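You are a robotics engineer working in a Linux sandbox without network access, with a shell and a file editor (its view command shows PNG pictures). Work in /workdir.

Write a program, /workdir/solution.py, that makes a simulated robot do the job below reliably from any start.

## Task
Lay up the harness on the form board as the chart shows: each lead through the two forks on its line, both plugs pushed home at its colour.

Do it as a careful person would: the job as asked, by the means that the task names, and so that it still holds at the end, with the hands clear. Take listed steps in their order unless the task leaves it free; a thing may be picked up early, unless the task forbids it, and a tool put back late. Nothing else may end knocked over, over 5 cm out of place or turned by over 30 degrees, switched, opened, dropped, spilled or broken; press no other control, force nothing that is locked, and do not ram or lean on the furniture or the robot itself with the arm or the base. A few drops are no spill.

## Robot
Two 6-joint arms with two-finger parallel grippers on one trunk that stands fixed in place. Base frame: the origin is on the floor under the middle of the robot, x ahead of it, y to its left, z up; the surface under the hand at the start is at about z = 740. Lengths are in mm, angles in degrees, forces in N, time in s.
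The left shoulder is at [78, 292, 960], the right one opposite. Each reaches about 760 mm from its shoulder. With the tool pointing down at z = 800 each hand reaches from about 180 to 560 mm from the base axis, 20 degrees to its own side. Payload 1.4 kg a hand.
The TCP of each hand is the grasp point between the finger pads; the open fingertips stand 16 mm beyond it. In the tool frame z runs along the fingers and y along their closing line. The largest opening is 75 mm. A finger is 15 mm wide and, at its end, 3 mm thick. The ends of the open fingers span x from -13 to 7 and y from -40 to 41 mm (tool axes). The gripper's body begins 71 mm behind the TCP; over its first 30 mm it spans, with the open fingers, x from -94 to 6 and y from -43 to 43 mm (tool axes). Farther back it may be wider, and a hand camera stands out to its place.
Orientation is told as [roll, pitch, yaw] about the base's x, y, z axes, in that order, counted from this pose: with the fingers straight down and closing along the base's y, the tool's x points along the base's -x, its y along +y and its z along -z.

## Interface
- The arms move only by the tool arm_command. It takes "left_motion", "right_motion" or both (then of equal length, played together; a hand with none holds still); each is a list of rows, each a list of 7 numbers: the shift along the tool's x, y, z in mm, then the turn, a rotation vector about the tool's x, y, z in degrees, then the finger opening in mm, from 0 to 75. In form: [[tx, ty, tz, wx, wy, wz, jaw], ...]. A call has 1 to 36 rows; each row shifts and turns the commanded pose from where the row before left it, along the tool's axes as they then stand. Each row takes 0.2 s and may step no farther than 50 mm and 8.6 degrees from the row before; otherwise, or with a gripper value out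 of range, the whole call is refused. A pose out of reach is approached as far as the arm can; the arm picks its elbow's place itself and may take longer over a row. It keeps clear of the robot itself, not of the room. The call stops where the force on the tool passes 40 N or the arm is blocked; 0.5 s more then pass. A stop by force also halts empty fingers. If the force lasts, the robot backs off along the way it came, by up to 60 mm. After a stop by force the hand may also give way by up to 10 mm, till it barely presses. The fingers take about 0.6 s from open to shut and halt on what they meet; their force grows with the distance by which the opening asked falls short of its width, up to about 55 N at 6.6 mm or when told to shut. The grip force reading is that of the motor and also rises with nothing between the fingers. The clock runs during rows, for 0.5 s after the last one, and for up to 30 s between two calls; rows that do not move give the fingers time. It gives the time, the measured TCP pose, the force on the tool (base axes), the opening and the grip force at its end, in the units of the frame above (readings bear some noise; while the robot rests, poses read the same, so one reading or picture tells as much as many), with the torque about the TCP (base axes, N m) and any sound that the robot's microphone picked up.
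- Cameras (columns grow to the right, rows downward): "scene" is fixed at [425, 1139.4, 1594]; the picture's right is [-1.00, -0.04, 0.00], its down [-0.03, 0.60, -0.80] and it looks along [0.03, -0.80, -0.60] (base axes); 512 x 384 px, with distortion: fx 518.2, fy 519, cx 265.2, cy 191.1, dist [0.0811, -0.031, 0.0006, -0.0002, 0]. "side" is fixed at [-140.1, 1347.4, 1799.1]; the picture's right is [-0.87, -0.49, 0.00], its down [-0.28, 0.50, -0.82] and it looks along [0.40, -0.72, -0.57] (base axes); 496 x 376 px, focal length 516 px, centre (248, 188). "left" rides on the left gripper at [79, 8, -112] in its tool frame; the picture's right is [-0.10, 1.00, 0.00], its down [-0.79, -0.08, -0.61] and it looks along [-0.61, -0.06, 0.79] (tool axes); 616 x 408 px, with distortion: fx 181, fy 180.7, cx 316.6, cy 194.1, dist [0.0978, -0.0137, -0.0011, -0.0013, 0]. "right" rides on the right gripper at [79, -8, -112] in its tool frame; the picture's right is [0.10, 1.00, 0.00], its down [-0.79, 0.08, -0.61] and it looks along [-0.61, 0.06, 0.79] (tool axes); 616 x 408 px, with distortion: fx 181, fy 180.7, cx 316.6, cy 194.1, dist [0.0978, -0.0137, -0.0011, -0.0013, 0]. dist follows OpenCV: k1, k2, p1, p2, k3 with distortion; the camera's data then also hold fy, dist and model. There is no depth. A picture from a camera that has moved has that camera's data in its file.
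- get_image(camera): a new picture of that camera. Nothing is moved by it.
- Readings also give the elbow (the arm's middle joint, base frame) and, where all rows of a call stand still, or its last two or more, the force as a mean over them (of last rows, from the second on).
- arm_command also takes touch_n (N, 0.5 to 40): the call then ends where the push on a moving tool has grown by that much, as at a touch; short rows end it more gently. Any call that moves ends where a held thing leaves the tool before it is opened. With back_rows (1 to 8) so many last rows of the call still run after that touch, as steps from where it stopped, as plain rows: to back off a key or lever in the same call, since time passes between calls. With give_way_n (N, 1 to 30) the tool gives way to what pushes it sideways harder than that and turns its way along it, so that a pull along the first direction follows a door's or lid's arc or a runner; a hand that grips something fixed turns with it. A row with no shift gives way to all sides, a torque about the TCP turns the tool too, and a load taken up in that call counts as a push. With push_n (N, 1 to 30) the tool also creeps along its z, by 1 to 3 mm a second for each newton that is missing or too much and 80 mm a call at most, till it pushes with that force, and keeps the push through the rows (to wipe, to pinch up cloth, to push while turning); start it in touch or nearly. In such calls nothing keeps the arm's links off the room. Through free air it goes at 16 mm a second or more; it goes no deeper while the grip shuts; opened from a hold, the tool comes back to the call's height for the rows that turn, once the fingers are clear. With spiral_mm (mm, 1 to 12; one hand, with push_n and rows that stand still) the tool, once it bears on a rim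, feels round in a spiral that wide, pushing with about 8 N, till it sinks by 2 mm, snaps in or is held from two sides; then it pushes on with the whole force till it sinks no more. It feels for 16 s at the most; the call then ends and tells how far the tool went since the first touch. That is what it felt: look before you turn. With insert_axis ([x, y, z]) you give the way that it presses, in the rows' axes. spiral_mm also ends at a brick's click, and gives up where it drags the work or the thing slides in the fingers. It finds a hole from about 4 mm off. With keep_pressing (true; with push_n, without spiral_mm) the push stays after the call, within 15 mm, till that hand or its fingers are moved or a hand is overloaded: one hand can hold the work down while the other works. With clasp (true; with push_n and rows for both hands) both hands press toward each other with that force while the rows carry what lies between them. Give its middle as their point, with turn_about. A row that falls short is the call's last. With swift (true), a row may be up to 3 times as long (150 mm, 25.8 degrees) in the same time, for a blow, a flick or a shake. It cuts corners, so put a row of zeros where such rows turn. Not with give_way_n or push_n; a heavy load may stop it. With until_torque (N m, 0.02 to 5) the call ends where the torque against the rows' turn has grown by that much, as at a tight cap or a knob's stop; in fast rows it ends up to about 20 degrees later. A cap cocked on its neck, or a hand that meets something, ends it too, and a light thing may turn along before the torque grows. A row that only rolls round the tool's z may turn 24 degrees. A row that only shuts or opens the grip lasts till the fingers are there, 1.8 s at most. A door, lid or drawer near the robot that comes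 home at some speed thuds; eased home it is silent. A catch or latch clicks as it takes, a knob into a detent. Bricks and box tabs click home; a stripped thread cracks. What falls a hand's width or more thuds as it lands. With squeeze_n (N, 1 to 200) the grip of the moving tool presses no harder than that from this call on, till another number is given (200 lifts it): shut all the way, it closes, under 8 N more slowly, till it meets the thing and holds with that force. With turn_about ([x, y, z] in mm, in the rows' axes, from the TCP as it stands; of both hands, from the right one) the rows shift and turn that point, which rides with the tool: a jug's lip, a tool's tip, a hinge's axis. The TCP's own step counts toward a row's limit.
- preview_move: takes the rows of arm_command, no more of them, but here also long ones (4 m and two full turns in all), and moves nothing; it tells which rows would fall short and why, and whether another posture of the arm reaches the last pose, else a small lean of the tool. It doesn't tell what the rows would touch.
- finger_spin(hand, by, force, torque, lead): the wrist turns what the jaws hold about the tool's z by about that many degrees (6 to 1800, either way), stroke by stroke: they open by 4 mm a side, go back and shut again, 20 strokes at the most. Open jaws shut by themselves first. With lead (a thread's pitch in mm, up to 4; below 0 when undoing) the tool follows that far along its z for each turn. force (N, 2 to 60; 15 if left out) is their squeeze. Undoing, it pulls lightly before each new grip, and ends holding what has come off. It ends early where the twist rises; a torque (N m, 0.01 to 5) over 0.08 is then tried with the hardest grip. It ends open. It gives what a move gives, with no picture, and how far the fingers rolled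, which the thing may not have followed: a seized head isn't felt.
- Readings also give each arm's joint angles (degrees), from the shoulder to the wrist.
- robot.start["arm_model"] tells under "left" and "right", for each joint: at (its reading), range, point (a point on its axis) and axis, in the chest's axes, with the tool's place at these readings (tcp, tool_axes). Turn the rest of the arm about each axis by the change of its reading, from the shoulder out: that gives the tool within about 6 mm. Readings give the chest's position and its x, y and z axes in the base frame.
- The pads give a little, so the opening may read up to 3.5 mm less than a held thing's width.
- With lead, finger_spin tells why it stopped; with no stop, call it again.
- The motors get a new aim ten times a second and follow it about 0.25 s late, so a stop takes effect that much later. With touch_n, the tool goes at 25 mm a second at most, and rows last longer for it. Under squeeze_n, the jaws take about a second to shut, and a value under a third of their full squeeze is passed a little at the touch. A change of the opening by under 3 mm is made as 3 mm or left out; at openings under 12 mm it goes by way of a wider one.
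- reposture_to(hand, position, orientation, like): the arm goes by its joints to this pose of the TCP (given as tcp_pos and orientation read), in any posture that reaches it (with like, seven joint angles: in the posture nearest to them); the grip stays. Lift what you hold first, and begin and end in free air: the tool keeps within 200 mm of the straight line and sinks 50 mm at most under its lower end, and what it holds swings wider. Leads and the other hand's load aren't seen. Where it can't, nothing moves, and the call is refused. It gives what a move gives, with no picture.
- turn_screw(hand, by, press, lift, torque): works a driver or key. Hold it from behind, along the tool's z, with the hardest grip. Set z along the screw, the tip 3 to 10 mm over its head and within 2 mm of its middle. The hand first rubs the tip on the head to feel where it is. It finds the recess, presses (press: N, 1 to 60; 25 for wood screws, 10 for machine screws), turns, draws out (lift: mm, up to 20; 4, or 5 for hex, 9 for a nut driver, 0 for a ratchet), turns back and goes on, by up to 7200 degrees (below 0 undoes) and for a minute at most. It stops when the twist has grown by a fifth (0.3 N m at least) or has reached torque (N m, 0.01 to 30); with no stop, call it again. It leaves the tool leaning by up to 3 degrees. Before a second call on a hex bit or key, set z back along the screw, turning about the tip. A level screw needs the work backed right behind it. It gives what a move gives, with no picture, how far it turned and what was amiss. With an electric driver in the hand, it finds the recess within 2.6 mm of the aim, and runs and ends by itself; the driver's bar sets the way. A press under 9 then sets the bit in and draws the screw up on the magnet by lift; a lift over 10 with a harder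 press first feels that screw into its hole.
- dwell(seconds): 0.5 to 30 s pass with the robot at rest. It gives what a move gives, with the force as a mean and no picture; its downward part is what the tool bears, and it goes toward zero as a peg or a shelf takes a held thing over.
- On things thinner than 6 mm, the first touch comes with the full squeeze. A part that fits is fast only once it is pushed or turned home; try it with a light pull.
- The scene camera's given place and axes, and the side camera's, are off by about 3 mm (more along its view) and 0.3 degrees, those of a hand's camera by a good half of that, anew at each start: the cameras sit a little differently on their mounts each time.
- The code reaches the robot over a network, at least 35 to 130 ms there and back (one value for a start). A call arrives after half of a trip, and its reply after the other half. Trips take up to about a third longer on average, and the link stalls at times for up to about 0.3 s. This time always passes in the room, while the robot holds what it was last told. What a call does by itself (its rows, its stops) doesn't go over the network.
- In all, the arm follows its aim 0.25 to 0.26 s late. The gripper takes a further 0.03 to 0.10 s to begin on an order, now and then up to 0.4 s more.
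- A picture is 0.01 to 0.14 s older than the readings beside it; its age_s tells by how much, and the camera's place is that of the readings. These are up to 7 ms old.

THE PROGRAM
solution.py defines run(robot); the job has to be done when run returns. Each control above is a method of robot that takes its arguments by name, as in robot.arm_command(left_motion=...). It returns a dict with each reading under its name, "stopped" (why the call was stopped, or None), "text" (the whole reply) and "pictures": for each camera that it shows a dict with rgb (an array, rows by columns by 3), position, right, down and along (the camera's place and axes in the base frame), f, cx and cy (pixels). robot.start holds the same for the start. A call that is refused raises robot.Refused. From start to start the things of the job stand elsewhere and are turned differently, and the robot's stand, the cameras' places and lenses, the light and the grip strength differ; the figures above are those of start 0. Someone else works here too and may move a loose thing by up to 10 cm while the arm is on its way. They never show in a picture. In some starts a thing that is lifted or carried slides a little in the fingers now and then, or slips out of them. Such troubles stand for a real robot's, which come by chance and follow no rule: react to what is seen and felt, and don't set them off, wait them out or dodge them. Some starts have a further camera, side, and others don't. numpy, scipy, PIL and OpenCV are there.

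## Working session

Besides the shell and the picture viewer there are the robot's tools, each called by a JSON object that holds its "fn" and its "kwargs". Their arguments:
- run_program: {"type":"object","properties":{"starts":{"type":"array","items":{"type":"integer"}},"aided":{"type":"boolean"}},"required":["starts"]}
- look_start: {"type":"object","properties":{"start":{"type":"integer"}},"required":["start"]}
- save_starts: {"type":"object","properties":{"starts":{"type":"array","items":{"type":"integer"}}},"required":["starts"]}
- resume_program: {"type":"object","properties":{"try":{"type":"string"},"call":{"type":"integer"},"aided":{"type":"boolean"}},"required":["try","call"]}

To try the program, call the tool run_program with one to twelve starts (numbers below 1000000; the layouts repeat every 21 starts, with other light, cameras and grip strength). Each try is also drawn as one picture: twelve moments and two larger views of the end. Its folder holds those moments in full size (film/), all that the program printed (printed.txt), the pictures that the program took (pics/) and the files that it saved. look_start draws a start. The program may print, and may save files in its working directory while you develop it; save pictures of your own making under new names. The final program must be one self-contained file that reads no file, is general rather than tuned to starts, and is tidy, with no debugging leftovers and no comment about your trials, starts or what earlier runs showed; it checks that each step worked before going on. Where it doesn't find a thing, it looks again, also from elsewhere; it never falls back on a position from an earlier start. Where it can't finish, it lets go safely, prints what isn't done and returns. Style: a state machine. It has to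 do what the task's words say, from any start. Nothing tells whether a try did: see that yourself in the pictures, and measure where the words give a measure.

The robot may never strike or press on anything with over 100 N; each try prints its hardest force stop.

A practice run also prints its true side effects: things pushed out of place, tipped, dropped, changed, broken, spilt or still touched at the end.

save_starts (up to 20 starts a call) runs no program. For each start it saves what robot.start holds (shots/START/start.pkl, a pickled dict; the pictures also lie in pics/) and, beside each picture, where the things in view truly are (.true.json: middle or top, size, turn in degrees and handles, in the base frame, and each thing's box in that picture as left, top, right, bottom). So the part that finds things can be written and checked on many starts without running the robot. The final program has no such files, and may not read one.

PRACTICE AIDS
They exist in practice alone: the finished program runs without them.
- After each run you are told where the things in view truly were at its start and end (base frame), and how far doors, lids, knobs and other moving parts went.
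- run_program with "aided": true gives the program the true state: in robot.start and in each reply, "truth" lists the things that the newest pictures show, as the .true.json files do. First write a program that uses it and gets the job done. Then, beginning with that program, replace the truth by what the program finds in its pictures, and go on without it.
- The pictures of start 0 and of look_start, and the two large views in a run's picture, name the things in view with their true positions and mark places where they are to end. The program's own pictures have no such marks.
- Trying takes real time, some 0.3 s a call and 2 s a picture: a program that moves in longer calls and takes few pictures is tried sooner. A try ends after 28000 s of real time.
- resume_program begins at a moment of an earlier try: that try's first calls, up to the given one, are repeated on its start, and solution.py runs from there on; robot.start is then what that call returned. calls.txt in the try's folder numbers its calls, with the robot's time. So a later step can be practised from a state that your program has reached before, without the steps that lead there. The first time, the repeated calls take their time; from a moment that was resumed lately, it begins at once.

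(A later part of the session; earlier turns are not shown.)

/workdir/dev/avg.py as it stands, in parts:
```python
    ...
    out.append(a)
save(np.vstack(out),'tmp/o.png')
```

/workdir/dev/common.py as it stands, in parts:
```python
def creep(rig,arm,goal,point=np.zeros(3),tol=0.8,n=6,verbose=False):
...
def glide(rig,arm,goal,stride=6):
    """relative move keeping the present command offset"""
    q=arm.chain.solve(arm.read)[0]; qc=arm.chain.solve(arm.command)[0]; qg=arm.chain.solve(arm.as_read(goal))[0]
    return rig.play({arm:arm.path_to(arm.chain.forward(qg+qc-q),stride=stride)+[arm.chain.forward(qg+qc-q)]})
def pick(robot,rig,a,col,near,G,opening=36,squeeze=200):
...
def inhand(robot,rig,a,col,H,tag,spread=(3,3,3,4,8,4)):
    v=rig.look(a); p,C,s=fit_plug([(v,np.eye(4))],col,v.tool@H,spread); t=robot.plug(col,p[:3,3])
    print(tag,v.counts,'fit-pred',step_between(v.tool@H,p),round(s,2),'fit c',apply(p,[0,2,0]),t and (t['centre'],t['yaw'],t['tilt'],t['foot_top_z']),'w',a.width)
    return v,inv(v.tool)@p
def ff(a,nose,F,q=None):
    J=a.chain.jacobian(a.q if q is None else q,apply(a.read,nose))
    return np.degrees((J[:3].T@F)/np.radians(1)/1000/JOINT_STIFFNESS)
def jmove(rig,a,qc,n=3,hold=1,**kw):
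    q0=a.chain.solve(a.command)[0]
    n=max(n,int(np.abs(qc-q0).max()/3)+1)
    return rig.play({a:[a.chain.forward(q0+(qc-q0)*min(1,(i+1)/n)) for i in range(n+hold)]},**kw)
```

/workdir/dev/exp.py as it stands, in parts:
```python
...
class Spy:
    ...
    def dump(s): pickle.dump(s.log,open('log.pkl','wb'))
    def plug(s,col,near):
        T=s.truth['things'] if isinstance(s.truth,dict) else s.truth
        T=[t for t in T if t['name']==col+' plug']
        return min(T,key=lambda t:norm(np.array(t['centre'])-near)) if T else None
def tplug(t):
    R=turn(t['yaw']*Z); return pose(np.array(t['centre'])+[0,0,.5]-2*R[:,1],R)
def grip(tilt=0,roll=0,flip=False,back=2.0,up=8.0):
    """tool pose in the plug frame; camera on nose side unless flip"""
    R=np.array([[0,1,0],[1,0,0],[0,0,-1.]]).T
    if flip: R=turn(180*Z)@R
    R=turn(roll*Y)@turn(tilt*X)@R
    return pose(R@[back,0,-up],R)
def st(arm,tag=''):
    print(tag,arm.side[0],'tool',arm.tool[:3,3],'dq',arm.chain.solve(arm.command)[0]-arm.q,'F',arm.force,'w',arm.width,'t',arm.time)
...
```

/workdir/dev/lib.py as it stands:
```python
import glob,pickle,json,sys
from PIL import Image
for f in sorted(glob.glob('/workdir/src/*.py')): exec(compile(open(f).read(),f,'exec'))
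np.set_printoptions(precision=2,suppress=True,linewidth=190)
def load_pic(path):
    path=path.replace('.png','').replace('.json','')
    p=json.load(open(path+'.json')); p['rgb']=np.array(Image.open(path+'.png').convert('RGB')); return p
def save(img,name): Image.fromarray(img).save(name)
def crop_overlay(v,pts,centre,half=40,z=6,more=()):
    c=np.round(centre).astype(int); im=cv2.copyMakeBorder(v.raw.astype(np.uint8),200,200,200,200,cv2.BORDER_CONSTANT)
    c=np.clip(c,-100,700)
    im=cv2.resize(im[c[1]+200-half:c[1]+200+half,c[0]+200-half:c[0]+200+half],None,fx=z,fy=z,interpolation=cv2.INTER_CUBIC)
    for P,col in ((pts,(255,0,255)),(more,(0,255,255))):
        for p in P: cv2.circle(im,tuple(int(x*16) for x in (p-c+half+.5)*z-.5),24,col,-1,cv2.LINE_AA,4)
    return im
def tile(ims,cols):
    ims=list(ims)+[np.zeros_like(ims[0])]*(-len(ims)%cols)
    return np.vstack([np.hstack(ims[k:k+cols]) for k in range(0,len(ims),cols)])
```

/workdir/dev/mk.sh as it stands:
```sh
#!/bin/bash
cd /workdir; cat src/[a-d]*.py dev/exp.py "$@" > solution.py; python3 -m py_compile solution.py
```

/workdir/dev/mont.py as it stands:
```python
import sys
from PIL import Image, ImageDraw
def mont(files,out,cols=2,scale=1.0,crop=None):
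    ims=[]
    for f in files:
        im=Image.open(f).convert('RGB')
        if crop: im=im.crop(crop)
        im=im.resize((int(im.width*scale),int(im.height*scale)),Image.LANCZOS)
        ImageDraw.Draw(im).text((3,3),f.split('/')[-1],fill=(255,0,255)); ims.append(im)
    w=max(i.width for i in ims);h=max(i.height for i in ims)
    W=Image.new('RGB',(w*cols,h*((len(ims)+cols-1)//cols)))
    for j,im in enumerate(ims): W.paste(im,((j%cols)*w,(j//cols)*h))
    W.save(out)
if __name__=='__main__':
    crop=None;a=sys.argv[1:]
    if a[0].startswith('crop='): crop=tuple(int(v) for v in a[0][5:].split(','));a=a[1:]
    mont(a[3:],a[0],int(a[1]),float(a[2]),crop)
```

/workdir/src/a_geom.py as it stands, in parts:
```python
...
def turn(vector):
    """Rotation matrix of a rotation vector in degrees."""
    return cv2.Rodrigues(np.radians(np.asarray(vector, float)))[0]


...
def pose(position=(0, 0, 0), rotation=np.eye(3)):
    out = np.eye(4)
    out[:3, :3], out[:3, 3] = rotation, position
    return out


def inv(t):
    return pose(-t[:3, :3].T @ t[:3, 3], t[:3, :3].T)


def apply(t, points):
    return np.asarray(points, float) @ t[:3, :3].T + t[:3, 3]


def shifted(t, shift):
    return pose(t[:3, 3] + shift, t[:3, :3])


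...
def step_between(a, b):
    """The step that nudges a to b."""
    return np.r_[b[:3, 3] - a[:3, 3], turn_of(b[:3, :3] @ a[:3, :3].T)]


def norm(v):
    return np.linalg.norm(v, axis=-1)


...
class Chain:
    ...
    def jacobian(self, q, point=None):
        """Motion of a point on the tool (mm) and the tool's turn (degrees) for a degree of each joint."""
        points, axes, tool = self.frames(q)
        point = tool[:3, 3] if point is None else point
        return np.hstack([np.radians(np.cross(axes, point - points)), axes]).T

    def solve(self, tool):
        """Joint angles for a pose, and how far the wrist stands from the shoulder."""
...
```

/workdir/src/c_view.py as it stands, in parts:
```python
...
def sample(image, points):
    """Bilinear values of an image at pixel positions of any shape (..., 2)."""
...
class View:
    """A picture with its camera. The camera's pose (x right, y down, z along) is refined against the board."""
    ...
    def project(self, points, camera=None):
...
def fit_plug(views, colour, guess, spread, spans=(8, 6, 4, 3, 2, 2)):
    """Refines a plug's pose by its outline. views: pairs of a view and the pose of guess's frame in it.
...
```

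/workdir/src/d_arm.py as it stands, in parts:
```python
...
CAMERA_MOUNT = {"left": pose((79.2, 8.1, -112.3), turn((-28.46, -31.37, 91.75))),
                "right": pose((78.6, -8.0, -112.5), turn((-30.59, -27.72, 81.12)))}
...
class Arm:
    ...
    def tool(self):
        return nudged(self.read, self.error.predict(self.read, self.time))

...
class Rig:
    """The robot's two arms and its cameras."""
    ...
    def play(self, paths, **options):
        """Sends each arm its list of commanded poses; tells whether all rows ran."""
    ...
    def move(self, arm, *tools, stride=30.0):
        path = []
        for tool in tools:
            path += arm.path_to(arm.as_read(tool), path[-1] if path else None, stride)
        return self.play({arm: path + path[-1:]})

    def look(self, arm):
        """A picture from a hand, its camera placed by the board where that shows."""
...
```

View /workdir/tmp/m.png

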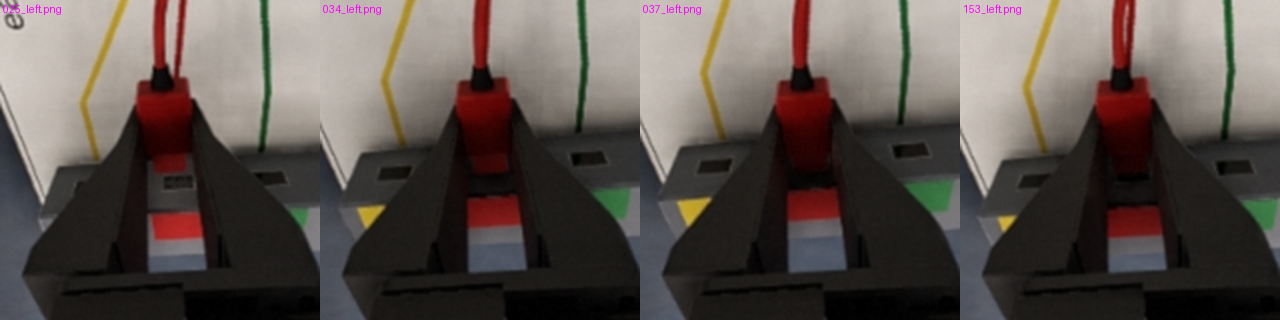

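View /workdir/tmp/m2.png

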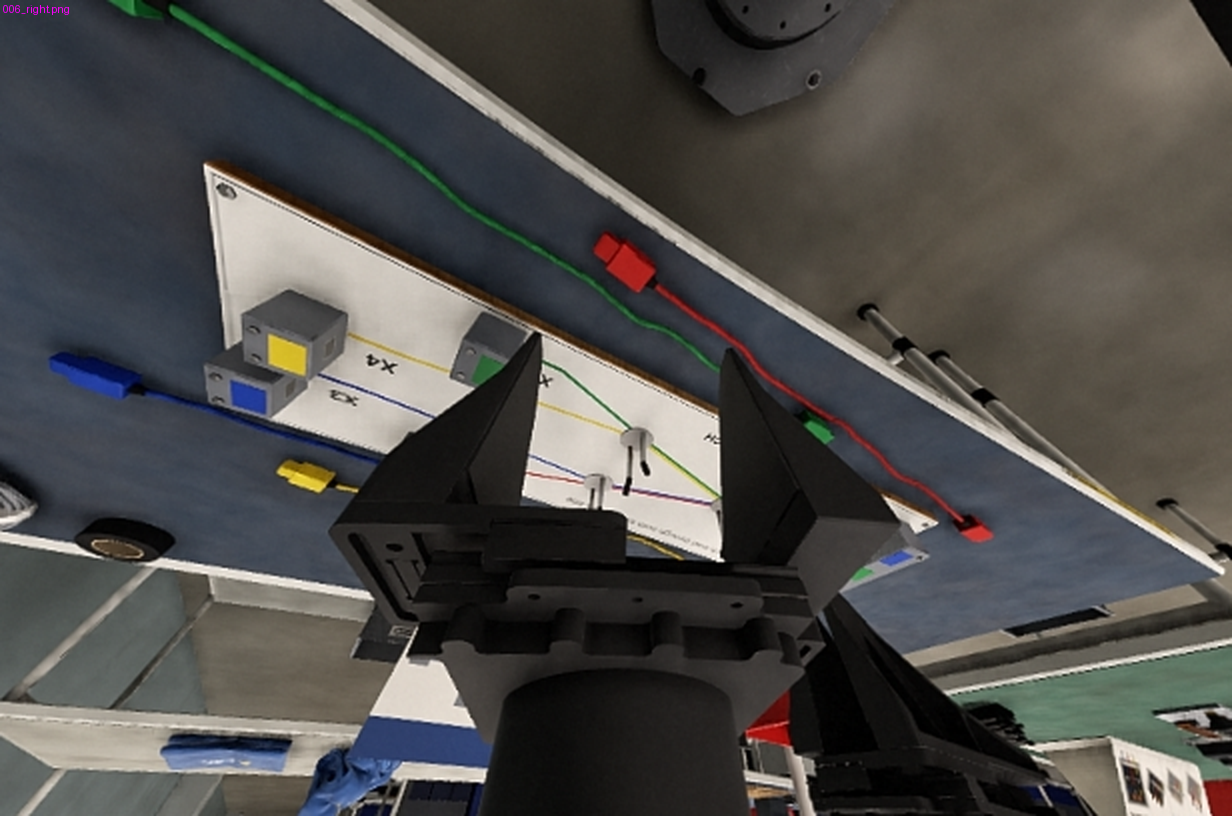

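```bash
cd /workdir && cat > tmp/t.py <<'E'
exec(open('dev/lib.py').read())
ta,tb=pickle.load(open('runs/008_start0/tools.pkl','rb'))
v=View(load_pic('runs/008_start0/pics/006_right')); v.camera=tb@CAMERA_MOUNT['right']
print(apply(inv(ta),v.camera[:3,3]))
ims=[]
for y in (-10,10):
    xs=np.arange(-120,60,.3); zs=np.arange(-130,30,.3)
    P=np.stack(np.broadcast_arrays(xs[None],y,zs[:,None]),-1)
    im=np.clip(255*(sample(v.raw,v.project(apply(ta,P)))/255)**.5,0,255).astype(np.uint8).copy()
    for x in range(-120,60,20): cv2.line(im,(int((x+120)/.3),0),(int((x+120)/.3),999),(255,0,255)); cv2.putText(im,str(x),(int((x+120)/.3),12),0,.4,(255,255,0))
    for z in range(-120,30,20): cv2.line(im,(0,int((z+130)/.3)),(999,int((z+130)/.3)),(255,0,255)); cv2.putText(im,str(z),(0,int((z+130)/.3)),0,.4,(255,255,0))
    ims.append(im)
save(np.hstack(ims),'tmp/o.png')
E
python3 tmp/t.py
```

```text
[ 233.22  163.34 -103.79]
```

View /workdir/tmp/o.png

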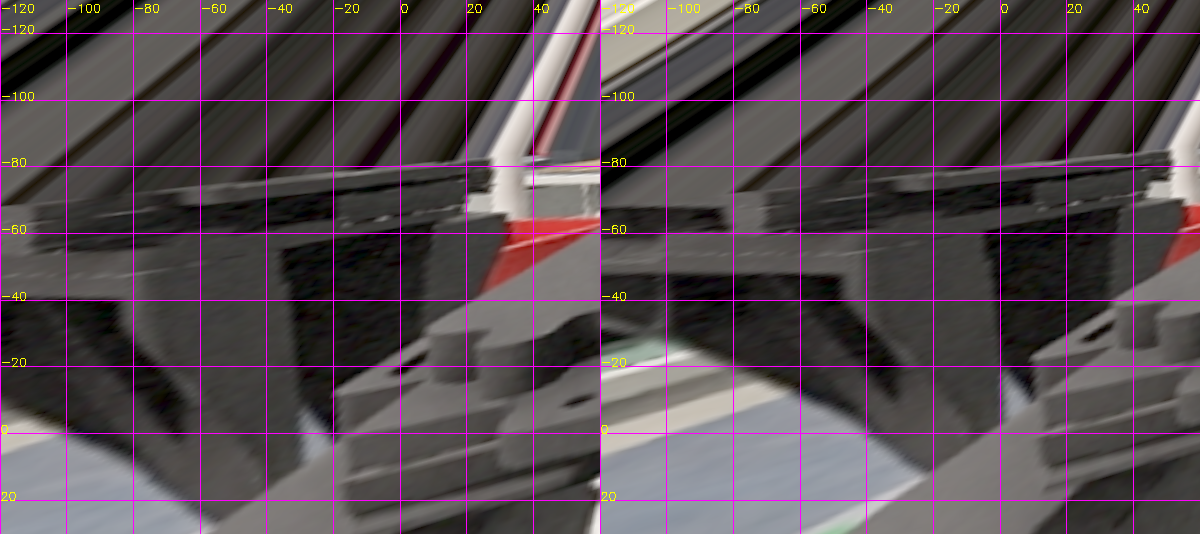

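```bash
cd /workdir && cat > dev/e6.py <<'E'
def run(robot):
    robot=Spy(robot); rig=Rig(robot); rig.board=pose([530,50,752])
    try:
        a=rig.left; b=rig.right; col='red'; near=np.array([416,424,747.])
        rig.look(a)
        G=grip(flip=False,up=10.5,back=0)
        p=pick(robot,rig,a,col,near,G)
        H0=inv(a.tool)@p
        rig.move(a,shifted(a.tool,[0,0,70]),stride=15); v,H=inhand(robot,rig,a,col,H0,'up',(2,2,2,1,1,1))
        S=rig.board@pose([22,269.8-14,20])
        def at(d,dx=0,dz=0): return shifted(S,[dx,-12-d,dz])@inv(H)
        rig.move(a,shifted(at(35),[0,0,50])); rig.move(a,at(35),stride=15); v,H=inhand(robot,rig,a,col,H,'front',(2,2,2,1,1,1))
        nose=apply(H,[0,26,0]); print('H',H)
        glide(rig,a,at(6))
        print('CALL',robot.n)
        for dx,dz in ((0,4),(0,2.5),(0,1),(0,-.5),(0,-2),(0,-3.5),(1.5,0),(-1.5,0),(3,0),(-3,0)):
            creep(rig,a,at(4,dx,dz),nose,tol=.5,n=6); v=rig.look(a); r0=apply(v.tool,nose)-apply(S,[0,14,0])
            q0=a.chain.solve(a.command)[0]; dq=np.linalg.solve(a.chain.jacobian(a.q,apply(a.read,nose)),[0,1,0,0,0,0])
            jmove(rig,a,q0+5*dq,3); r1=apply(a.tool,nose)-apply(S,[0,14,0])
            jmove(rig,a,q0+9*dq+ff(a,nose,2*Y),4,2); v=rig.look(a); r2=apply(v.tool,nose)-apply(S,[0,14,0])
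            print(dx,dz,r0,r1,r2,a.force,step_between(at(0),v.tool)[3:])
            jmove(rig,a,q0-4*dq,4)
    finally: robot.dump()
E
dev/mk.sh dev/common.py dev/e6.py
```

```text
(no output)
```

{"fn": "run_program", "kwargs": {"starts": [0], "aided": true}}

```text
start 0: the program ran to its end; ended at 148 s after 128 calls; force stops 0; side effects: fm red a is still touched; picture: runs/009_start0/film.png
truly, at the start (base frame, mm): red lead middle [383.0, 181.0, 743.0]; red plug middle [416.0, 424.0, 747.0], turned -8.0 degrees; red plug middle [350.0, -61.0, 747.0], turned 172.0 degrees; blue lead middle [689.0, -54.0, 743.0]; blue plug middle [744.0, 248.0, 747.0], turned -9.0 degrees; blue plug middle [648.0, -358.0, 747.0], turned 170.0 degrees; yellow lead middle [694.0, 65.0, 743.0]; yellow plug middle [698.0, 355.0, 747.0], turned -10.0 degrees; yellow plug middle [715.0, -224.0, 747.0], turned 167.0 degrees; green lead middle [379.0, -75.0, 743.0]; green plug middle [396.0, 160.0, 747.0], turned -4.0 degrees; green plug middle [361.0, -309.0, 747.0], turned 176.0 degrees
truly, at the end (base frame, mm): red lead middle [411.0, 129.0, 752.0]; red plug middle [548.0, 295.0, 774.0], turned 1.0 degrees; red plug middle [346.0, -78.0, 747.0], turned -173.0 degrees; blue lead middle [689.0, -54.0, 743.0]; blue plug middle [744.0, 248.0, 747.0], turned -9.0 degrees; blue plug middle [648.0, -358.0, 747.0], turned 170.0 degrees; yellow lead middle [694.0, 65.0, 743.0]; yellow plug middle [698.0, 355.0, 747.0], turned -10.0 degrees; yellow plug middle [715.0, -224.0, 747.0], turned 167.0 degrees; green lead middle [378.0, -77.0, 743.0]; green plug middle [412.0, 155.0, 747.0], turned -18.0 degrees; green plug middle [361.0, -311.0, 747.0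], turned 176.0 degrees; lay-up chart middle [885.0, 141.0, 830.0], turned -98.0 degrees
plug (200, 225) [-0.39 -0.87  0.08  0.01 -0.81  1.1 ] 0.89
(2, array([ 0.08, -0.02,  0.72, -0.1 ,  0.2 , -0.05]))
before (181, 219) [-1.41  0.18 -0.86 -0.04 -0.22  0.88] 0.7
shut l tool [414.47 422.83 757.18] dq [ 0.15  0.74 -0.09  0.12  0.2   0.05] F [-0.6  0.3  0.4] w 19.1 t 14.7
up (224, 244) fit-pred [ 1.47 -0.26 -1.37  0.74  0.18  0.55] 0.82 fit c [410.69 421.42 808.07] ([411.0, 423.0, 810.0], -7.0, 89, [802.0, 818.0]) w 19.1
front (161, 179) fit-pred [-0.1  -0.56 -1.05 -0.07  0.05 -0.13] 0.78 fit c [554.08 264.15 780.29] ([554.0, 265.0, 783.0], 0.0, 89, [775.0, 791.0]) w 19.1
H [[-0.01  1.   -0.01 -1.46]
 [ 1.    0.01  0.01  1.81]
 [ 0.01 -0.01 -1.   12.03]
 [ 0.    0.    0.    1.  ]]
CALL 18
0 4 [ 1.05 -4.98  3.97] [ 1.24 -1.27  3.8 ] [ 0.33 -1.18  3.67] [ 2.  -2.5  0. ] [ 0.05  0.34 -0.15]
0 2.5 [-0.4  -3.03  1.99] [ 1.22 -0.06  2.45] [ 0.23 -1.18  1.91] [ 0.3 -4.3 -0.6] [ 0.03 -0.01 -0.44]
0 1 [-0.89 -1.21  1.02] [-0.1   1.25  1.74] [-0.12 -1.16  3.7 ] [-0.7 -4.7  0.7] [ 0.3   0.02 -0.22]
0 -0.5 [-1.76 -2.67  0.05] [-0.15 -0.85  0.64] [-0.62  0.7  -1.9 ] [ 2.4 -2.5 -0.4] [-0.05 -0.09 -0.53]
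0 -2 [-1.01 -0.99 -1.34] [ 0.25  1.54 -1.22] [-0.61  0.73 -1.87] [ 0.9 -3.2 -0.7] [ 0.44 -0.15 -0.07]
0 -3.5 [-0.53 -3.02 -3.1 ] [ 0.73 -0.53 -2.53] [ 0.92  1.01 -1.94] [-1.7 -3.   0.9] [ 0.31 -0.25 -0.39]
1.5 0 [ 0.76 -2.19  0.7 ] [2.31 0.14 0.65] [ 0.46  1.39 -1.88] [ 0.8 -3.6  0.3] [ 0.1  -0.12 -0.21]
-1.5 0 [-4.22 -1.86 -1.35] [-2.68  0.18 -1.11] [-3.67 -1.08 -1.26] [-0.2 -3.9 -0.2] [0.27 0.75 0.01]
3 0 [ 0.49 -1.45 -2.28] [ 2.17  1.03 -1.83] [ 0.89  1.11 -1.93] [ 0.1 -3.7  1.4] [ 0.33 -0.01 -0.68]
-3 0 [-5.8  -1.51 -2.75] [-3.17  0.34 -1.73] [-4.2  -1.08 -1.72] [-1.3 -3.6 -0.9] [ 0.18  0.77 -0.04]
```

```bash
cd /workdir && cat > dev/e7.py <<'E'
def run(robot):
    robot=Spy(robot); rig=Rig(robot); rig.board=pose([530,50,752])
    try:
        a=rig.left; col='red'; a.jaw=0; rig.look(a)
        H=pose([-1.46,1.81,12.03],np.array([[0,1,0],[1,0,0],[0,0,-1.]]))@pose([0.4,1.15,1.9])
        S=rig.board@pose([22,269.8-14,20])
        def at(d,roll=0): return shifted(S,[0,-12-d,0])@pose([0,0,0],turn(roll*Y))@inv(H)
        nose=apply(H,[0,26,0])
        for roll,Fs in ((-12,(2,5,9)),(-7,(2,5,9)),(0,(2,5,8,11,14,17,20,24,28))):
            glide(rig,a,at(8,roll)); rig.look(a)
            creep(rig,a,at(4,roll),nose,tol=.7,n=6); v=rig.look(a); r0=apply(v.tool,nose)-apply(S,[0,14,0]); print(roll,r0)
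            q0=a.chain.solve(a.command)[0]; dq=np.linalg.solve(a.chain.jacobian(a.q,apply(a.read,nose)),[0,1,0,0,0,0])
            jmove(rig,a,q0+5*dq,3); d=8
            for F in Fs:
                jmove(rig,a,q0+d*dq+ff(a,nose,F*Y),3,2); v=rig.look(a); r2=apply(v.tool,nose)-apply(S,[0,14,0])
                print('  ',F,r2,a.force,step_between(at(0),v.tool)[3:],a.width,robot.plug(col,S[:3,3])['centre']); d=max(8,r2[1]-r0[1]+2)
            if roll: jmove(rig,a,q0+5*dq,4); jmove(rig,a,q0-6*dq,4)
        for F in (0,-3,-6):
            jmove(rig,a,q0+d*dq+ff(a,nose,F*Y),5,2); v=rig.look(a); print('  ',F,apply(v.tool,nose)-apply(S,[0,14,0]),a.force)
        jmove(rig,a,q0+d*dq,5,2)
        a.jaw=34; rig.play({a:[a.command]*4}); rig.move(a,shifted(a.tool,[0,-10,50])); rig.look(a); print(robot.plug(col,S[:3,3]))
    finally: robot.dump()
E
dev/mk.sh dev/common.py dev/e7.py
```

```text
(no output)
```

{"fn": "resume_program", "kwargs": {"try": "009_start0", "call": 18, "aided": true}}

```text
start 0: the program ran to its end; ended at 101 s after 73 calls; force stops 0; side effects: none; picture: runs/010_start0/film.png
truly, at the start (base frame, mm): red lead middle [383.0, 181.0, 743.0]; red plug middle [416.0, 424.0, 747.0], turned -8.0 degrees; red plug middle [350.0, -61.0, 747.0], turned 172.0 degrees; blue lead middle [689.0, -54.0, 743.0]; blue plug middle [744.0, 248.0, 747.0], turned -9.0 degrees; blue plug middle [648.0, -358.0, 747.0], turned 170.0 degrees; yellow lead middle [694.0, 65.0, 743.0]; yellow plug middle [698.0, 355.0, 747.0], turned -10.0 degrees; yellow plug middle [715.0, -224.0, 747.0], turned 167.0 degrees; green lead middle [379.0, -75.0, 743.0]; green plug middle [396.0, 160.0, 747.0], turned -4.0 degrees; green plug middle [361.0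, -309.0, 747.0], turned 176.0 degrees
truly, at the end (base frame, mm): red lead middle [415.0, 132.0, 752.0]; red plug middle [552.0, 308.0, 772.0], turned 0.0 degrees; red plug middle [346.0, -78.0, 747.0], turned -172.0 degrees; blue lead middle [689.0, -54.0, 743.0]; blue plug middle [744.0, 248.0, 747.0], turned -9.0 degrees; blue plug middle [648.0, -358.0, 747.0], turned 170.0 degrees; yellow lead middle [694.0, 65.0, 743.0]; yellow plug middle [698.0, 355.0, 747.0], turned -10.0 degrees; yellow plug middle [715.0, -224.0, 747.0], turned 167.0 degrees; green lead middle [378.0, -77.0, 743.0]; green plug middle [412.0, 155.0, 748.0], turned -18.0 degrees; green plug middle [361.0, -311.0, 747.0], turned 176.0 degrees; lay-up chart middle [885.0, 141.0, 830.0], turned -98.0 degrees
-12 [-0.97 -2.56 -1.38]
   2 [-1.79  0.1  -2.18] [ 1.8 -1.8  1.1] [  0.44 -12.05  -0.02] 19.1 [550.0, 296.0, 770.0]
   5 [-1.8   0.06 -2.21] [ 1.6 -4.9 -1.3] [  0.4  -12.01  -0.19] 19.1 [550.0, 296.0, 770.0]
   9 [-1.8   0.07 -2.17] [ 1.2 -8.6 -0.8] [  0.39 -12.01  -0.23] 19.1 [550.0, 296.0, 770.0]
-7 [-2.48 -2.6  -1.6 ]
   2 [-2.18  0.08 -1.67] [ 0.2 -2.6  0.8] [-0.07 -6.79 -0.04] 19.1 [549.0, 296.0, 771.0]
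   5 [-2.11  0.07 -1.86] [ 0.1 -5.8  1.2] [-0.19 -6.78 -0.1 ] 19.1 [549.0, 296.0, 771.0]
   9 [-2.1   0.08 -1.88] [-0.7 -9.   1.6] [-0.18 -6.77 -0.11] 19.1 [550.0, 296.0, 771.0]
0 [-1.11 -5.87 -0.39]
   2 [ 0.22  2.   -0.39] [ 0.5 -2.7  1.2] [ 0.13  0.   -0.32] 18.9 [552.0, 298.0, 772.0]
   5 [ 0.29  3.06 -0.35] [-0.1 -4.9  0.7] [ 0.18 -0.01 -0.28] 18.9 [552.0, 299.0, 772.0]
   8 [ 0.38  6.26 -0.36] [-0.3 -6.7  0.9] [ 0.66 -0.03 -0.25] 18.9 [552.0, 302.0, 772.0]
   11 [ 0.41  6.99 -0.34] [ -3.4 -10.4  -0.5] [ 0.68  0.05 -0.46] 18.9 [552.0, 303.0, 772.0]
   14 [ 0.46  7.62 -0.34] [ -1.4 -12.7   0. ] [ 0.68  0.09 -0.5 ] 18.9 [552.0, 303.0, 772.0]
   17 [ 0.48  8.1  -0.37] [  0.8 -14.8   1.4] [ 0.69  0.09 -0.46] 18.9 [552.0, 304.0, 772.0]
   20 [ 0.43 12.17 -0.3 ] [  1.1 -18.1   2.7] [ 1.3  -0.02 -0.14] 18.9 [552.0, 308.0, 772.0]
   24 [ 0.44 12.18 -0.28] [  1.2 -24.8   1. ] [ 1.29 -0.17 -0.22] 18.9 [552.0, 308.0, 772.0]
   28 [ 0.45 12.18 -0.28] [ -1.3 -26.9   0.7] [ 1.28 -0.16 -0.22] 18.9 [552.0, 308.0, 772.0]
   0 [ 0.45 12.16 -0.3 ] [ 0.8 -0.4  2.8]
   -3 [ 0.45 12.14 -0.34] [0.1 1.6 3.2]
   -6 [ 0.47 12.09 -0.38] [0.3 4.5 2.6]
{'name': 'red plug', 'centre': [552.0, 308.0, 772.0], 'size': [20.0, 15.0, 48.0], 'yaw': 0.0, 'tilt': 89, 'foot_top_z': [764.0, 781.0]}
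```

```bash
cd /workdir && cat > dev/e7.py <<'E'
def run(robot):
    robot=Spy(robot); rig=Rig(robot); rig.board=pose([530,50,752])
    try:
        a=rig.left; col='red'; a.jaw=0; rig.look(a)
        H=pose([-1.46,1.81,12.03],np.array([[0,1,0],[1,0,0],[0,0,-1.]]))@pose([0.05,1.15,2.2])
        S=rig.board@pose([22,269.8-14,20])
        def at(d,roll=0): return shifted(S,[0,-12-d,0])@pose([0,0,0],turn(roll*Y))@inv(H)
        nose=apply(H,[0,26,0])
        for roll,sq,Fs in ((-12,200,(2,5,9,12)),(-7,200,(2,5,9,12)),(-12,12,(2,5,9,12)),(-8,20,(2,5,9,12,16,20,25,30))):
            rig.play({a:[a.command]*5},squeeze_n=sq)
            glide(rig,a,at(8,roll)); rig.look(a)
            for k in range(6):
                creep(rig,a,at(3,roll),nose,tol=.4,n=2); v=rig.look(a); r0=apply(v.tool,nose)-apply(S,[0,14,0])
                if norm(r0[::2])<.7: break
            print(roll,sq,k,r0)
            q0=a.chain.solve(a.command)[0]; dq=np.linalg.solve(a.chain.jacobian(a.q,apply(a.read,nose)),[0,1,0,0,0,0])
            jmove(rig,a,q0+5*dq,3); d=8
            for F in Fs:
                jmove(rig,a,q0+d*dq+ff(a,nose,F*Y),3,2); v=rig.look(a); r2=apply(v.tool,nose)-apply(S,[0,14,0])
                print('  ',F,r2,a.force,step_between(at(0),v.tool)[3:],a.width,robot.plug(col,S[:3,3])['centre']); d=max(8,r2[1]-r0[1]+2)
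            if len(Fs)<5: jmove(rig,a,q0+5*dq,4); jmove(rig,a,q0-6*dq+ff(a,nose,-4*Y),4); jmove(rig,a,q0-6*dq,4)
        jmove(rig,a,q0+d*dq,5,2)
        a.jaw=34; rig.play({a:[a.command]*4}); rig.move(a,shifted(a.tool,[0,-10,50])); rig.look(a); print(robot.plug(col,S[:3,3]))
    finally: robot.dump()
E
dev/mk.sh dev/common.py dev/e7.py
```

```text
(no output)
```

{"fn": "resume_program", "kwargs": {"try": "009_start0", "call": 18, "aided": true}}

```text
start 0: the program ran to its end; ended at 146 s after 122 calls; force stops 0; side effects: none; picture: runs/011_start0/film.png
truly, at the start (base frame, mm): red lead middle [383.0, 181.0, 743.0]; red plug middle [416.0, 424.0, 747.0], turned -8.0 degrees; red plug middle [350.0, -61.0, 747.0], turned 172.0 degrees; blue lead middle [689.0, -54.0, 743.0]; blue plug middle [744.0, 248.0, 747.0], turned -9.0 degrees; blue plug middle [648.0, -358.0, 747.0], turned 170.0 degrees; yellow lead middle [694.0, 65.0, 743.0]; yellow plug middle [698.0, 355.0, 747.0], turned -10.0 degrees; yellow plug middle [715.0, -224.0, 747.0], turned 167.0 degrees; green lead middle [379.0, -75.0, 743.0]; green plug middle [396.0, 160.0, 747.0], turned -4.0 degrees; green plug middle [361.0, -309.0, 747.0], turned 176.0 degrees
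truly, at the end (base frame, mm): red lead middle [402.0, 129.0, 749.0]; red plug middle [567.0, 298.0, 759.0], turned -41.0 degrees; red plug middle [345.0, -82.0, 747.0], turned -165.0 degrees; blue lead middle [689.0, -54.0, 743.0]; blue plug middle [744.0, 248.0, 747.0], turned -9.0 degrees; blue plug middle [648.0, -358.0, 747.0], turned 170.0 degrees; yellow lead middle [694.0, 65.0, 743.0]; yellow plug middle [698.0, 355.0, 747.0], turned -10.0 degrees; yellow plug middle [715.0, -224.0, 747.0], turned 167.0 degrees; green lead middle [378.0, -77.0, 743.0]; green plug middle [412.0, 155.0, 747.0], turned -18.0 degrees; green plug middle [361.0, -311.0, 747.0], turned 176.0 degrees; lay-up chart middle [885.0, 141.0, 830.0], turned -98.0 degrees
-12 200 5 [-1.35 -3.72 -1.06]
   2 [-0.45  1.49 -0.09] [-0.1 -2.5 -1.1] [  0.05 -11.93   0.03] 19.1 [552.0, 297.0, 772.0]
   5 [-0.44  1.52 -0.04] [ 0.9 -5.4 -2.1] [  0.06 -11.88  -0.1 ] 19.1 [552.0, 297.0, 772.0]
   9 [-0.44  1.51 -0.07] [ 1.9 -9.3 -1.9] [  0.03 -11.88  -0.18] 19.1 [551.0, 297.0, 772.0]
   12 [-0.43  1.52 -0.07] [  1.1 -12.   -1.2] [  0.03 -11.87  -0.25] 19.1 [551.0, 297.0, 772.0]
-7 200 2 [-0.54 -1.96  0.11]
   2 [-0.24  2.1  -0.07] [ 0.3 -3.2  1.2] [-0.05 -7.01 -0.17] 18.9 [552.0, 298.0, 772.0]
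   5 [-0.23  2.11 -0.08] [-0.3 -5.1  2.3] [-0.05 -6.99 -0.22] 18.9 [552.0, 298.0, 772.0]
   9 [-0.22  2.13 -0.08] [ 0.7 -8.4  1.6] [-0.03 -6.99 -0.22] 18.9 [552.0, 298.0, 772.0]
   12 [-0.21  2.14 -0.08] [ -0.6 -11.    1.9] [ 0.   -7.   -0.25] 18.9 [552.0, 298.0, 772.0]
-12 12 5 [-0.55 -2.95 -0.73]
   2 [ 0.31  1.44 -0.05] [ 1.4 -2.8 -0.6] [  0.18 -12.18  -0.1 ] 19.5 [552.0, 297.0, 772.0]
   5 [ 0.31  1.46 -0.04] [ 0.1 -5.6 -2.2] [  0.18 -12.15  -0.18] 19.5 [552.0, 297.0, 772.0]
   9 [ 0.29  1.47 -0.03] [ 0.  -9.8 -2.2] [  0.14 -12.13  -0.26] 19.5 [552.0, 297.0, 772.0]
   12 [ 0.29  1.49 -0.03] [ -0.2 -11.   -2.4] [  0.14 -12.12  -0.28] 19.5 [552.0, 297.0, 772.0]
-8 20 2 [-0.65 -1.55  0.06]
   2 [ 0.69  1.57 -0.07] [ 0.  -3.1  1.8] [ 0.22 -8.1   0.13] 19.3 [553.0, 297.0, 772.0]
   5 [ 0.4   1.96 -0.07] [-0.1 -4.6  1.2] [ 0.3  -8.   -0.02] 19.3 [552.0, 298.0, 772.0]
   9 [ 0.4   1.98 -0.06] [ 1.3 -8.5  0.6] [ 0.32 -7.99 -0.03] 19.3 [552.0, 298.0, 772.0]
   12 [ 0.4   1.99 -0.06] [ -1.7 -11.2   1.7] [ 0.33 -7.97 -0.09] 19.3 [552.0, 298.0, 772.0]
   16 [ 0.39  2.03 -0.04] [  0.6 -14.5   2.1] [ 0.35 -7.96 -0.14] 19.3 [552.0, 298.0, 772.0]
   20 [ 0.38  2.03 -0.05] [ -1.8 -19.2   0.4] [ 0.36 -7.94 -0.15] 19.3 [552.0, 298.0, 772.0]
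   25 [1.19 4.41 3.67] [ -2.6 -21.9   0.8] [ 3.23 -7.83 -0.4 ] 19.3 [552.0, 298.0, 772.0]
   # 117 stopped in row 5 (left hand): the arm was blocked; the commanded pose is now the measured one [] None
   30 [ 0.6   1.13 -2.46] [-0.5 -3.  -0.3] [-2.9  -7.81  0.53] 19.3 [553.0, 296.0, 771.0]
{'name': 'red plug', 'centre': [567.0, 298.0, 759.0], 'size': [20.0, 15.0, 48.0], 'yaw': -41.0, 'tilt': 90, 'foot_top_z': [752.0, 767.0]}
```

```bash
cd /workdir && cat > dev/e8.py <<'E'
def run(robot):
    robot=Spy(robot); rig=Rig(robot); rig.board=pose([530,50,752])
    try:
        a=rig.left; col='red'; near=np.array([416,424,747.])
        rig.look(a)
        G=grip(flip=False,up=11.5,back=-22,roll=-15)
        p=pick(robot,rig,a,col,near,G,opening=20)
        H0=inv(a.tool)@p; print(H0)
        v,H=inhand(robot,rig,a,col,H0,'shut',(3,3,3,5,5,5))
        rig.move(a,shifted(a.tool,[0,0,70]),stride=15); v,H=inhand(robot,rig,a,col,H0,'up',(3,3,3,5,5,5))
        rig.play({a:[a.command]*25}); v,H=inhand(robot,rig,a,col,H,'5s',(3,3,3,5,5,5))
        S=rig.board@pose([22,269.8-14,20])
        def at(d,dx=0,dz=0): return shifted(S,[dx,-12-d,dz])@inv(H)
        rig.move(a,shifted(at(35),[0,0,50])); rig.move(a,at(35),stride=15); v,H=inhand(robot,rig,a,col,H,'front',(3,3,3,5,5,5))
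        nose=apply(H,[0,26,0]); print('H',H)
        print('CALL',robot.n)
    finally: robot.dump()
E
dev/mk.sh dev/common.py dev/e8.py
```

```text
(no output)
```

{"fn": "run_program", "kwargs": {"starts": [0], "aided": true}}

```text
start 0: the program ran to its end; ended at 28 s after 20 calls; force stops 0; side effects: fm red a is still touched; picture: runs/012_start0/film.png
truly, at the start (base frame, mm): red lead middle [383.0, 181.0, 743.0]; red plug middle [416.0, 424.0, 747.0], turned -8.0 degrees; red plug middle [350.0, -61.0, 747.0], turned 172.0 degrees; blue lead middle [689.0, -54.0, 743.0]; blue plug middle [744.0, 248.0, 747.0], turned -9.0 degrees; blue plug middle [648.0, -358.0, 747.0], turned 170.0 degrees; yellow lead middle [694.0, 65.0, 743.0]; yellow plug middle [698.0, 355.0, 747.0], turned -10.0 degrees; yellow plug middle [715.0, -224.0, 747.0], turned 167.0 degrees; green lead middle [379.0, -75.0, 743.0]; green plug middle [396.0, 160.0, 747.0], turned -4.0 degrees; green plug middle [361.0, -309.0, 747.0], turned 176.0 degrees
truly, at the end (base frame, mm): red lead middle [412.0, 124.0, 755.0]; red plug middle [554.0, 266.0, 779.0], turned 0.0 degrees; red plug middle [346.0, -73.0, 747.0], turned -177.0 degrees; blue lead middle [689.0, -54.0, 743.0]; blue plug middle [744.0, 248.0, 747.0], turned -9.0 degrees; blue plug middle [648.0, -358.0, 747.0], turned 170.0 degrees; yellow lead middle [694.0, 65.0, 743.0]; yellow plug middle [698.0, 355.0, 747.0], turned -10.0 degrees; yellow plug middle [715.0, -224.0, 747.0], turned 167.0 degrees; green lead middle [379.0, -75.0, 743.0]; green plug middle [396.0, 160.0, 747.0], turned -4.0 degrees; green plug middle [361.0, -309.0, 747.0], turned 176.0 degrees; lay-up chart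 middle [885.0, 141.0, 830.0], turned -98.0 degrees
plug (191, 208) [-0.28 -0.56 -0.02  0.15  0.28  0.04] 0.96
(2, array([ 0.15, -0.12, -0.63,  0.09, -0.04,  0.26]))
before (191, 233) [-0.81 -0.36  0.38 -0.36 -0.25 -0.32] 0.89
shut l tool [409.21 400.02 758.77] dq [-0.09  0.83  0.23 -1.04  0.05 -0.11] F [ 0.1 -1.   1. ] w 6.0 t 15.1
[[ 0.    1.   -0.01 22.24]
 [ 0.96 -0.    0.26  0.18]
 [ 0.26 -0.01 -0.96 11.7 ]
 [ 0.    0.    0.    1.  ]]
shut (198, 239) fit-pred [1.23 0.04 0.47 4.63 0.79 1.58] 0.95 fit c [415.89 423.6  747.52] ([416.0, 424.0, 748.0], -7.0, 90, [740.0, 755.0]) w 6.0
up (226, 249) fit-pred [ 1.35 -0.21 -0.52  4.   -0.71  1.51] 1.0 fit c [408.7  422.11 808.89] ([408.0, 423.0, 810.0], -7.0, 90, [802.0, 818.0]) w 6.0
5s (224, 247) fit-pred [ 0.03  0.04 -0.2   1.73  0.31  0.07] 0.98 fit c [409.31 422.26 809.3 ] ([409.0, 423.0, 810.0], -7.0, 90, [803.0, 818.0]) w 6.0
front (136, 145) fit-pred [-1.45  1.88  3.38  2.46  5.86  0.61] 0.66 fit c [552.4  267.3  781.54] ([554.0, 266.0, 779.0], 0.0, 84, [769.0, 789.0]) w 6.0
H [[ 0.06  0.99 -0.14 23.74]
 [ 0.93  0.    0.37  0.93]
 [ 0.36 -0.15 -0.92  8.88]
 [ 0.    0.    0.    1.  ]]
CALL 20
```

```bash
cd /workdir && D=$(ls -d runs/* | tail -1); F=($(ls $D/pics/*_left.png)); python3 dev/mont.py crop=246,100,386,240 tmp/m.png 4 2.3 ${F[4]} ${F[5]} ${F[6]} ${F[8]}
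```

```text
(no output)
```

View /workdir/tmp/m.png

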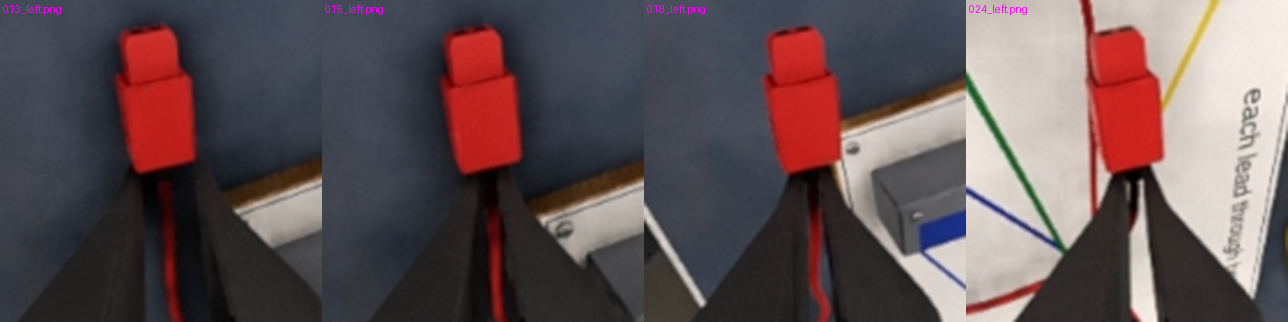

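```bash
cd /workdir && cat >> dev/common.py <<'E'
def bootpick(robot,rig,a,col,near,roll,tilt=0,push=4):
    G=grip(flip=False,up=11.5,back=-24,roll=roll,tilt=tilt)
    P=tplug(robot.plug(col,near))
    rig.move(a,shifted(P@G,[0,0,100])); v=rig.look(a)
    a.jaw=20
    rig.move(a,shifted(P@G,[0,0,30])); v=rig.look(a)
    p,C,s=fit_plug([(v,np.eye(4))],col,P,[4,4,.3,.5,.5,6]); print('plug',v.counts,step_between(P,p),round(s,2))
    creep(rig,a,shifted(p@G,[0,0,20]),tol=1.5,n=2)
    glide(rig,a,shifted(p@G,[0,0,2])); creep(rig,a,p@G,tol=1,n=4)
    a.jaw=12; rig.play({a:[a.command]*3})
    for k in range(3):
        v=rig.look(a); p,C,s=fit_plug([(v,np.eye(4))],col,p,[4,4,.3,.5,.5,6]); print('before',v.counts,(inv(v.tool)@p)[:3,3],p[:3,3],round(s,2))
        if k<2: creep(rig,a,p@pose([0,push+2,0])@G,tol=1,n=2)
    a.jaw=0; rig.play({a:[a.command]*7}); st(a,'shut')
    return p
def insert(robot,rig,a,col,S,H,Fs=(2,4,6,9,12,16,20,24,28)):
    way=S[:3,1]
    def at(d): return S@pose([0,-12-d,0])@inv(H)
    nose=apply(H,[0,26,0])
    def rel(v): return apply(inv(S),apply(v.tool,nose))-[0,14,0]
    glide(rig,a,at(8)); rig.look(a)
    for k in range(6):
        creep(rig,a,at(4),nose,tol=.4,n=2); v=rig.look(a); r0=rel(v)
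        if norm(r0[::2])<.9: break
    print(k,r0)
    q0=a.chain.solve(a.command)[0]; dq=np.linalg.solve(a.chain.jacobian(a.q,apply(a.read,nose)),np.r_[way,0,0,0])
    jmove(rig,a,q0+5*dq,3); d=8
    for F in Fs:
        jmove(rig,a,q0+d*dq+ff(a,nose,F*way),3,2); v=rig.look(a); r2=rel(v); t=robot.plug(col,S[:3,3])
        print('  ',F,r2,a.force,step_between(at(0),v.tool)[3:],a.width,t['centre'],t['yaw'],t['tilt']); d=max(8,r2[1]-r0[1]+2)
    jmove(rig,a,q0+d*dq,5,2)
    a.jaw=20; rig.play({a:[a.command]*4}); rig.move(a,shifted(a.tool,[0,0,50]-10*way)); rig.look(a); print(robot.plug(col,S[:3,3]))
E
cat > dev/e8.py <<'E'
def run(robot):
    robot=Spy(robot); rig=Rig(robot); rig.board=pose([530,50,752])
    try:
      for a,near,roll,S in ((rig.left,[416,424,747.],-15,rig.board@pose([22,269.8-14,20])),(rig.right,[346,-78,747.],15,rig.board@pose([78,-170.2+14,20],turn(180*Z)))):
        col='red'
        rig.look(a)
        p=bootpick(robot,rig,a,col,np.array(near),roll)
        H0=inv(a.tool)@p
        v,H=inhand(robot,rig,a,col,H0,'shut',(3,3,3,5,2,5))
        rig.move(a,shifted(a.tool,[0,0,110]),stride=15); v,H=inhand(robot,rig,a,col,H,'up',(2,2,2,5,2,3))
        def at(d): return S@pose([0,-12-d,0])@inv(H)
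        rig.move(a,shifted(at(25),[0,0,100])); v,H=inhand(robot,rig,a,col,H,'over',(2,2,2,5,2,3))
        rig.move(a,at(20),stride=15); v,H=inhand(robot,rig,a,col,H,'front',(2,2,2,5,2,3))
        print('CALL',robot.n,H[:3].ravel())
        insert(robot,rig,a,col,S,H)
        if a is rig.left: rig.move(a,pose([380,330,950],a.tool[:3,:3]))
    finally: robot.dump()
E
dev/mk.sh dev/common.py dev/e8.py
```

```text
(no output)
```

{"fn": "run_program", "kwargs": {"starts": [0], "aided": true}}

```text
start 0: the program crashed; ended at 79 s after 76 calls; force stops 1, the hardest at 44 N; side effects: none; picture: runs/013_start0/film.png
truly, at the start (base frame, mm): red lead middle [383.0, 181.0, 743.0]; red plug middle [416.0, 424.0, 747.0], turned -8.0 degrees; red plug middle [350.0, -61.0, 747.0], turned 172.0 degrees; blue lead middle [689.0, -54.0, 743.0]; blue plug middle [744.0, 248.0, 747.0], turned -9.0 degrees; blue plug middle [648.0, -358.0, 747.0], turned 170.0 degrees; yellow lead middle [694.0, 65.0, 743.0]; yellow plug middle [698.0, 355.0, 747.0], turned -10.0 degrees; yellow plug middle [715.0, -224.0, 747.0], turned 167.0 degrees; green lead middle [379.0, -75.0, 743.0]; green plug middle [396.0, 160.0, 747.0], turned -4.0 degrees; green plug middle [361.0, -309.0, 747.0], turned 176.0 degrees
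truly, at the end (base frame, mm): red lead middle [428.0, 138.0, 742.0]; red plug middle [551.0, 307.0, 772.0], turned -3.0 degrees; red plug middle [294.0, 79.0, 621.0], turned 143.0 degrees; blue lead middle [689.0, -54.0, 743.0]; blue plug middle [744.0, 248.0, 747.0], turned -9.0 degrees; blue plug middle [648.0, -358.0, 747.0], turned 170.0 degrees; yellow lead middle [694.0, 65.0, 743.0]; yellow plug middle [698.0, 355.0, 747.0], turned -10.0 degrees; yellow plug middle [715.0, -224.0, 747.0], turned 167.0 degrees; green lead middle [379.0, -75.0, 743.0]; green plug middle [404.0, 159.0, 747.0], turned -10.0 degrees; green plug middle [361.0, -309.0, 747.0], turned 176.0 degrees
.48 -0.94] [ 1.7 -2.5  0.1] [ 0.23  0.23 -0.23] 7.0 [552.0, 298.0, 773.0] -2.0 88
   4 [ 0.11  1.9  -0.97] [ 0.6 -3.8 -0.3] [ 0.25  0.19 -0.19] 7.0 [552.0, 298.0, 773.0] -2.0 88
   6 [-0.12  2.26 -1.  ] [ 0.8 -5.2 -0.3] [ 0.29  0.16 -0.2 ] 7.0 [552.0, 299.0, 773.0] -2.0 88
   9 [-0.34  5.6  -0.75] [ 1.4 -9.  -0.7] [0.93 0.06 0.01] 7.0 [551.0, 302.0, 773.0] -1.0 88
   12 [-0.31  6.25 -0.69] [  0.5 -12.2  -1.6] [ 1.03  0.08 -0.1 ] 7.0 [551.0, 303.0, 773.0] -2.0 88
   16 [-0.28  6.99 -0.7 ] [  1.7 -14.3  -0.5] [ 1.1   0.04 -0.09] 7.0 [551.0, 303.0, 773.0] -2.0 89
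   20 [-0.29  7.45 -0.63] [  0.2 -18.1  -1. ] [ 1.13  0.07 -0.08] 7.0 [551.0, 304.0, 773.0] -2.0 88
   24 [ 0.1  13.41  4.28] [  1.  -22.1  -3. ] [4.22 0.   0.27] 7.0 [552.0, 308.0, 773.0] -1.0 88
   # 63 stopped in row 5 (left hand): the arm was blocked; the commanded pose is now the measured one [] None
   28 [-0.41 10.98 -3.43] [-1.5 -2.5  1.3] [-1.22  0.16  0.54] 7.0 [552.0, 308.0, 772.0] -1.0 90
{'name': 'red plug', 'centre': [552.0, 307.0, 773.0], 'size': [20.0, 15.0, 48.0], 'yaw': -1.0, 'tilt': 88, 'foot_top_z': [764.0, 781.0]}
plug (107, 166) [11.96  9.49  0.04  0.06  0.11 -3.54] 0.29
   # 75 stopped in row 3 (right hand): the force on the tool passed its limit at 44 N (the readings are from after the stop); the commanded pose is now the measured one [] None
Traceback (most recent call last):
  File "solution.py", line 706, in run
    p=bootpick(robot,rig,a,col,np.array(near),roll)
  File "solution.py", line 675, in bootpick
    creep(rig,a,shifted(p@G,[0,0,20]),tol=1.5,n=2)
    ~~~~~^^^^^^^^^^^^^^^^^^^^^^^^^^^^^^^^^^^^^^^^^
  File "solution.py", line 639, in creep
    rig.play({arm:[arm.chain.forward(qc+(qn-qc)*a) for a in (.5,1,1)]}); qc=qn
    ~~~~~~~~^^^^^^^^^^^^^^^^^^^^^^^^^^^^^^^^^^^^^^^^^^^^^^^^^^^^^^^^^^^
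  File "solution.py", line 547, in play
    self.reply = self.robot.arm_command(**motions, **options)
                 ~~~~~~~~~~~~~~~~~~~~~~^^^^^^^^^^^^^^^^^^^^^^
  File "solution.py", line 593, in g
    r=f(**kw); s.n+=1
Refused: row 1 steps farther than a row can; nothing moved
```

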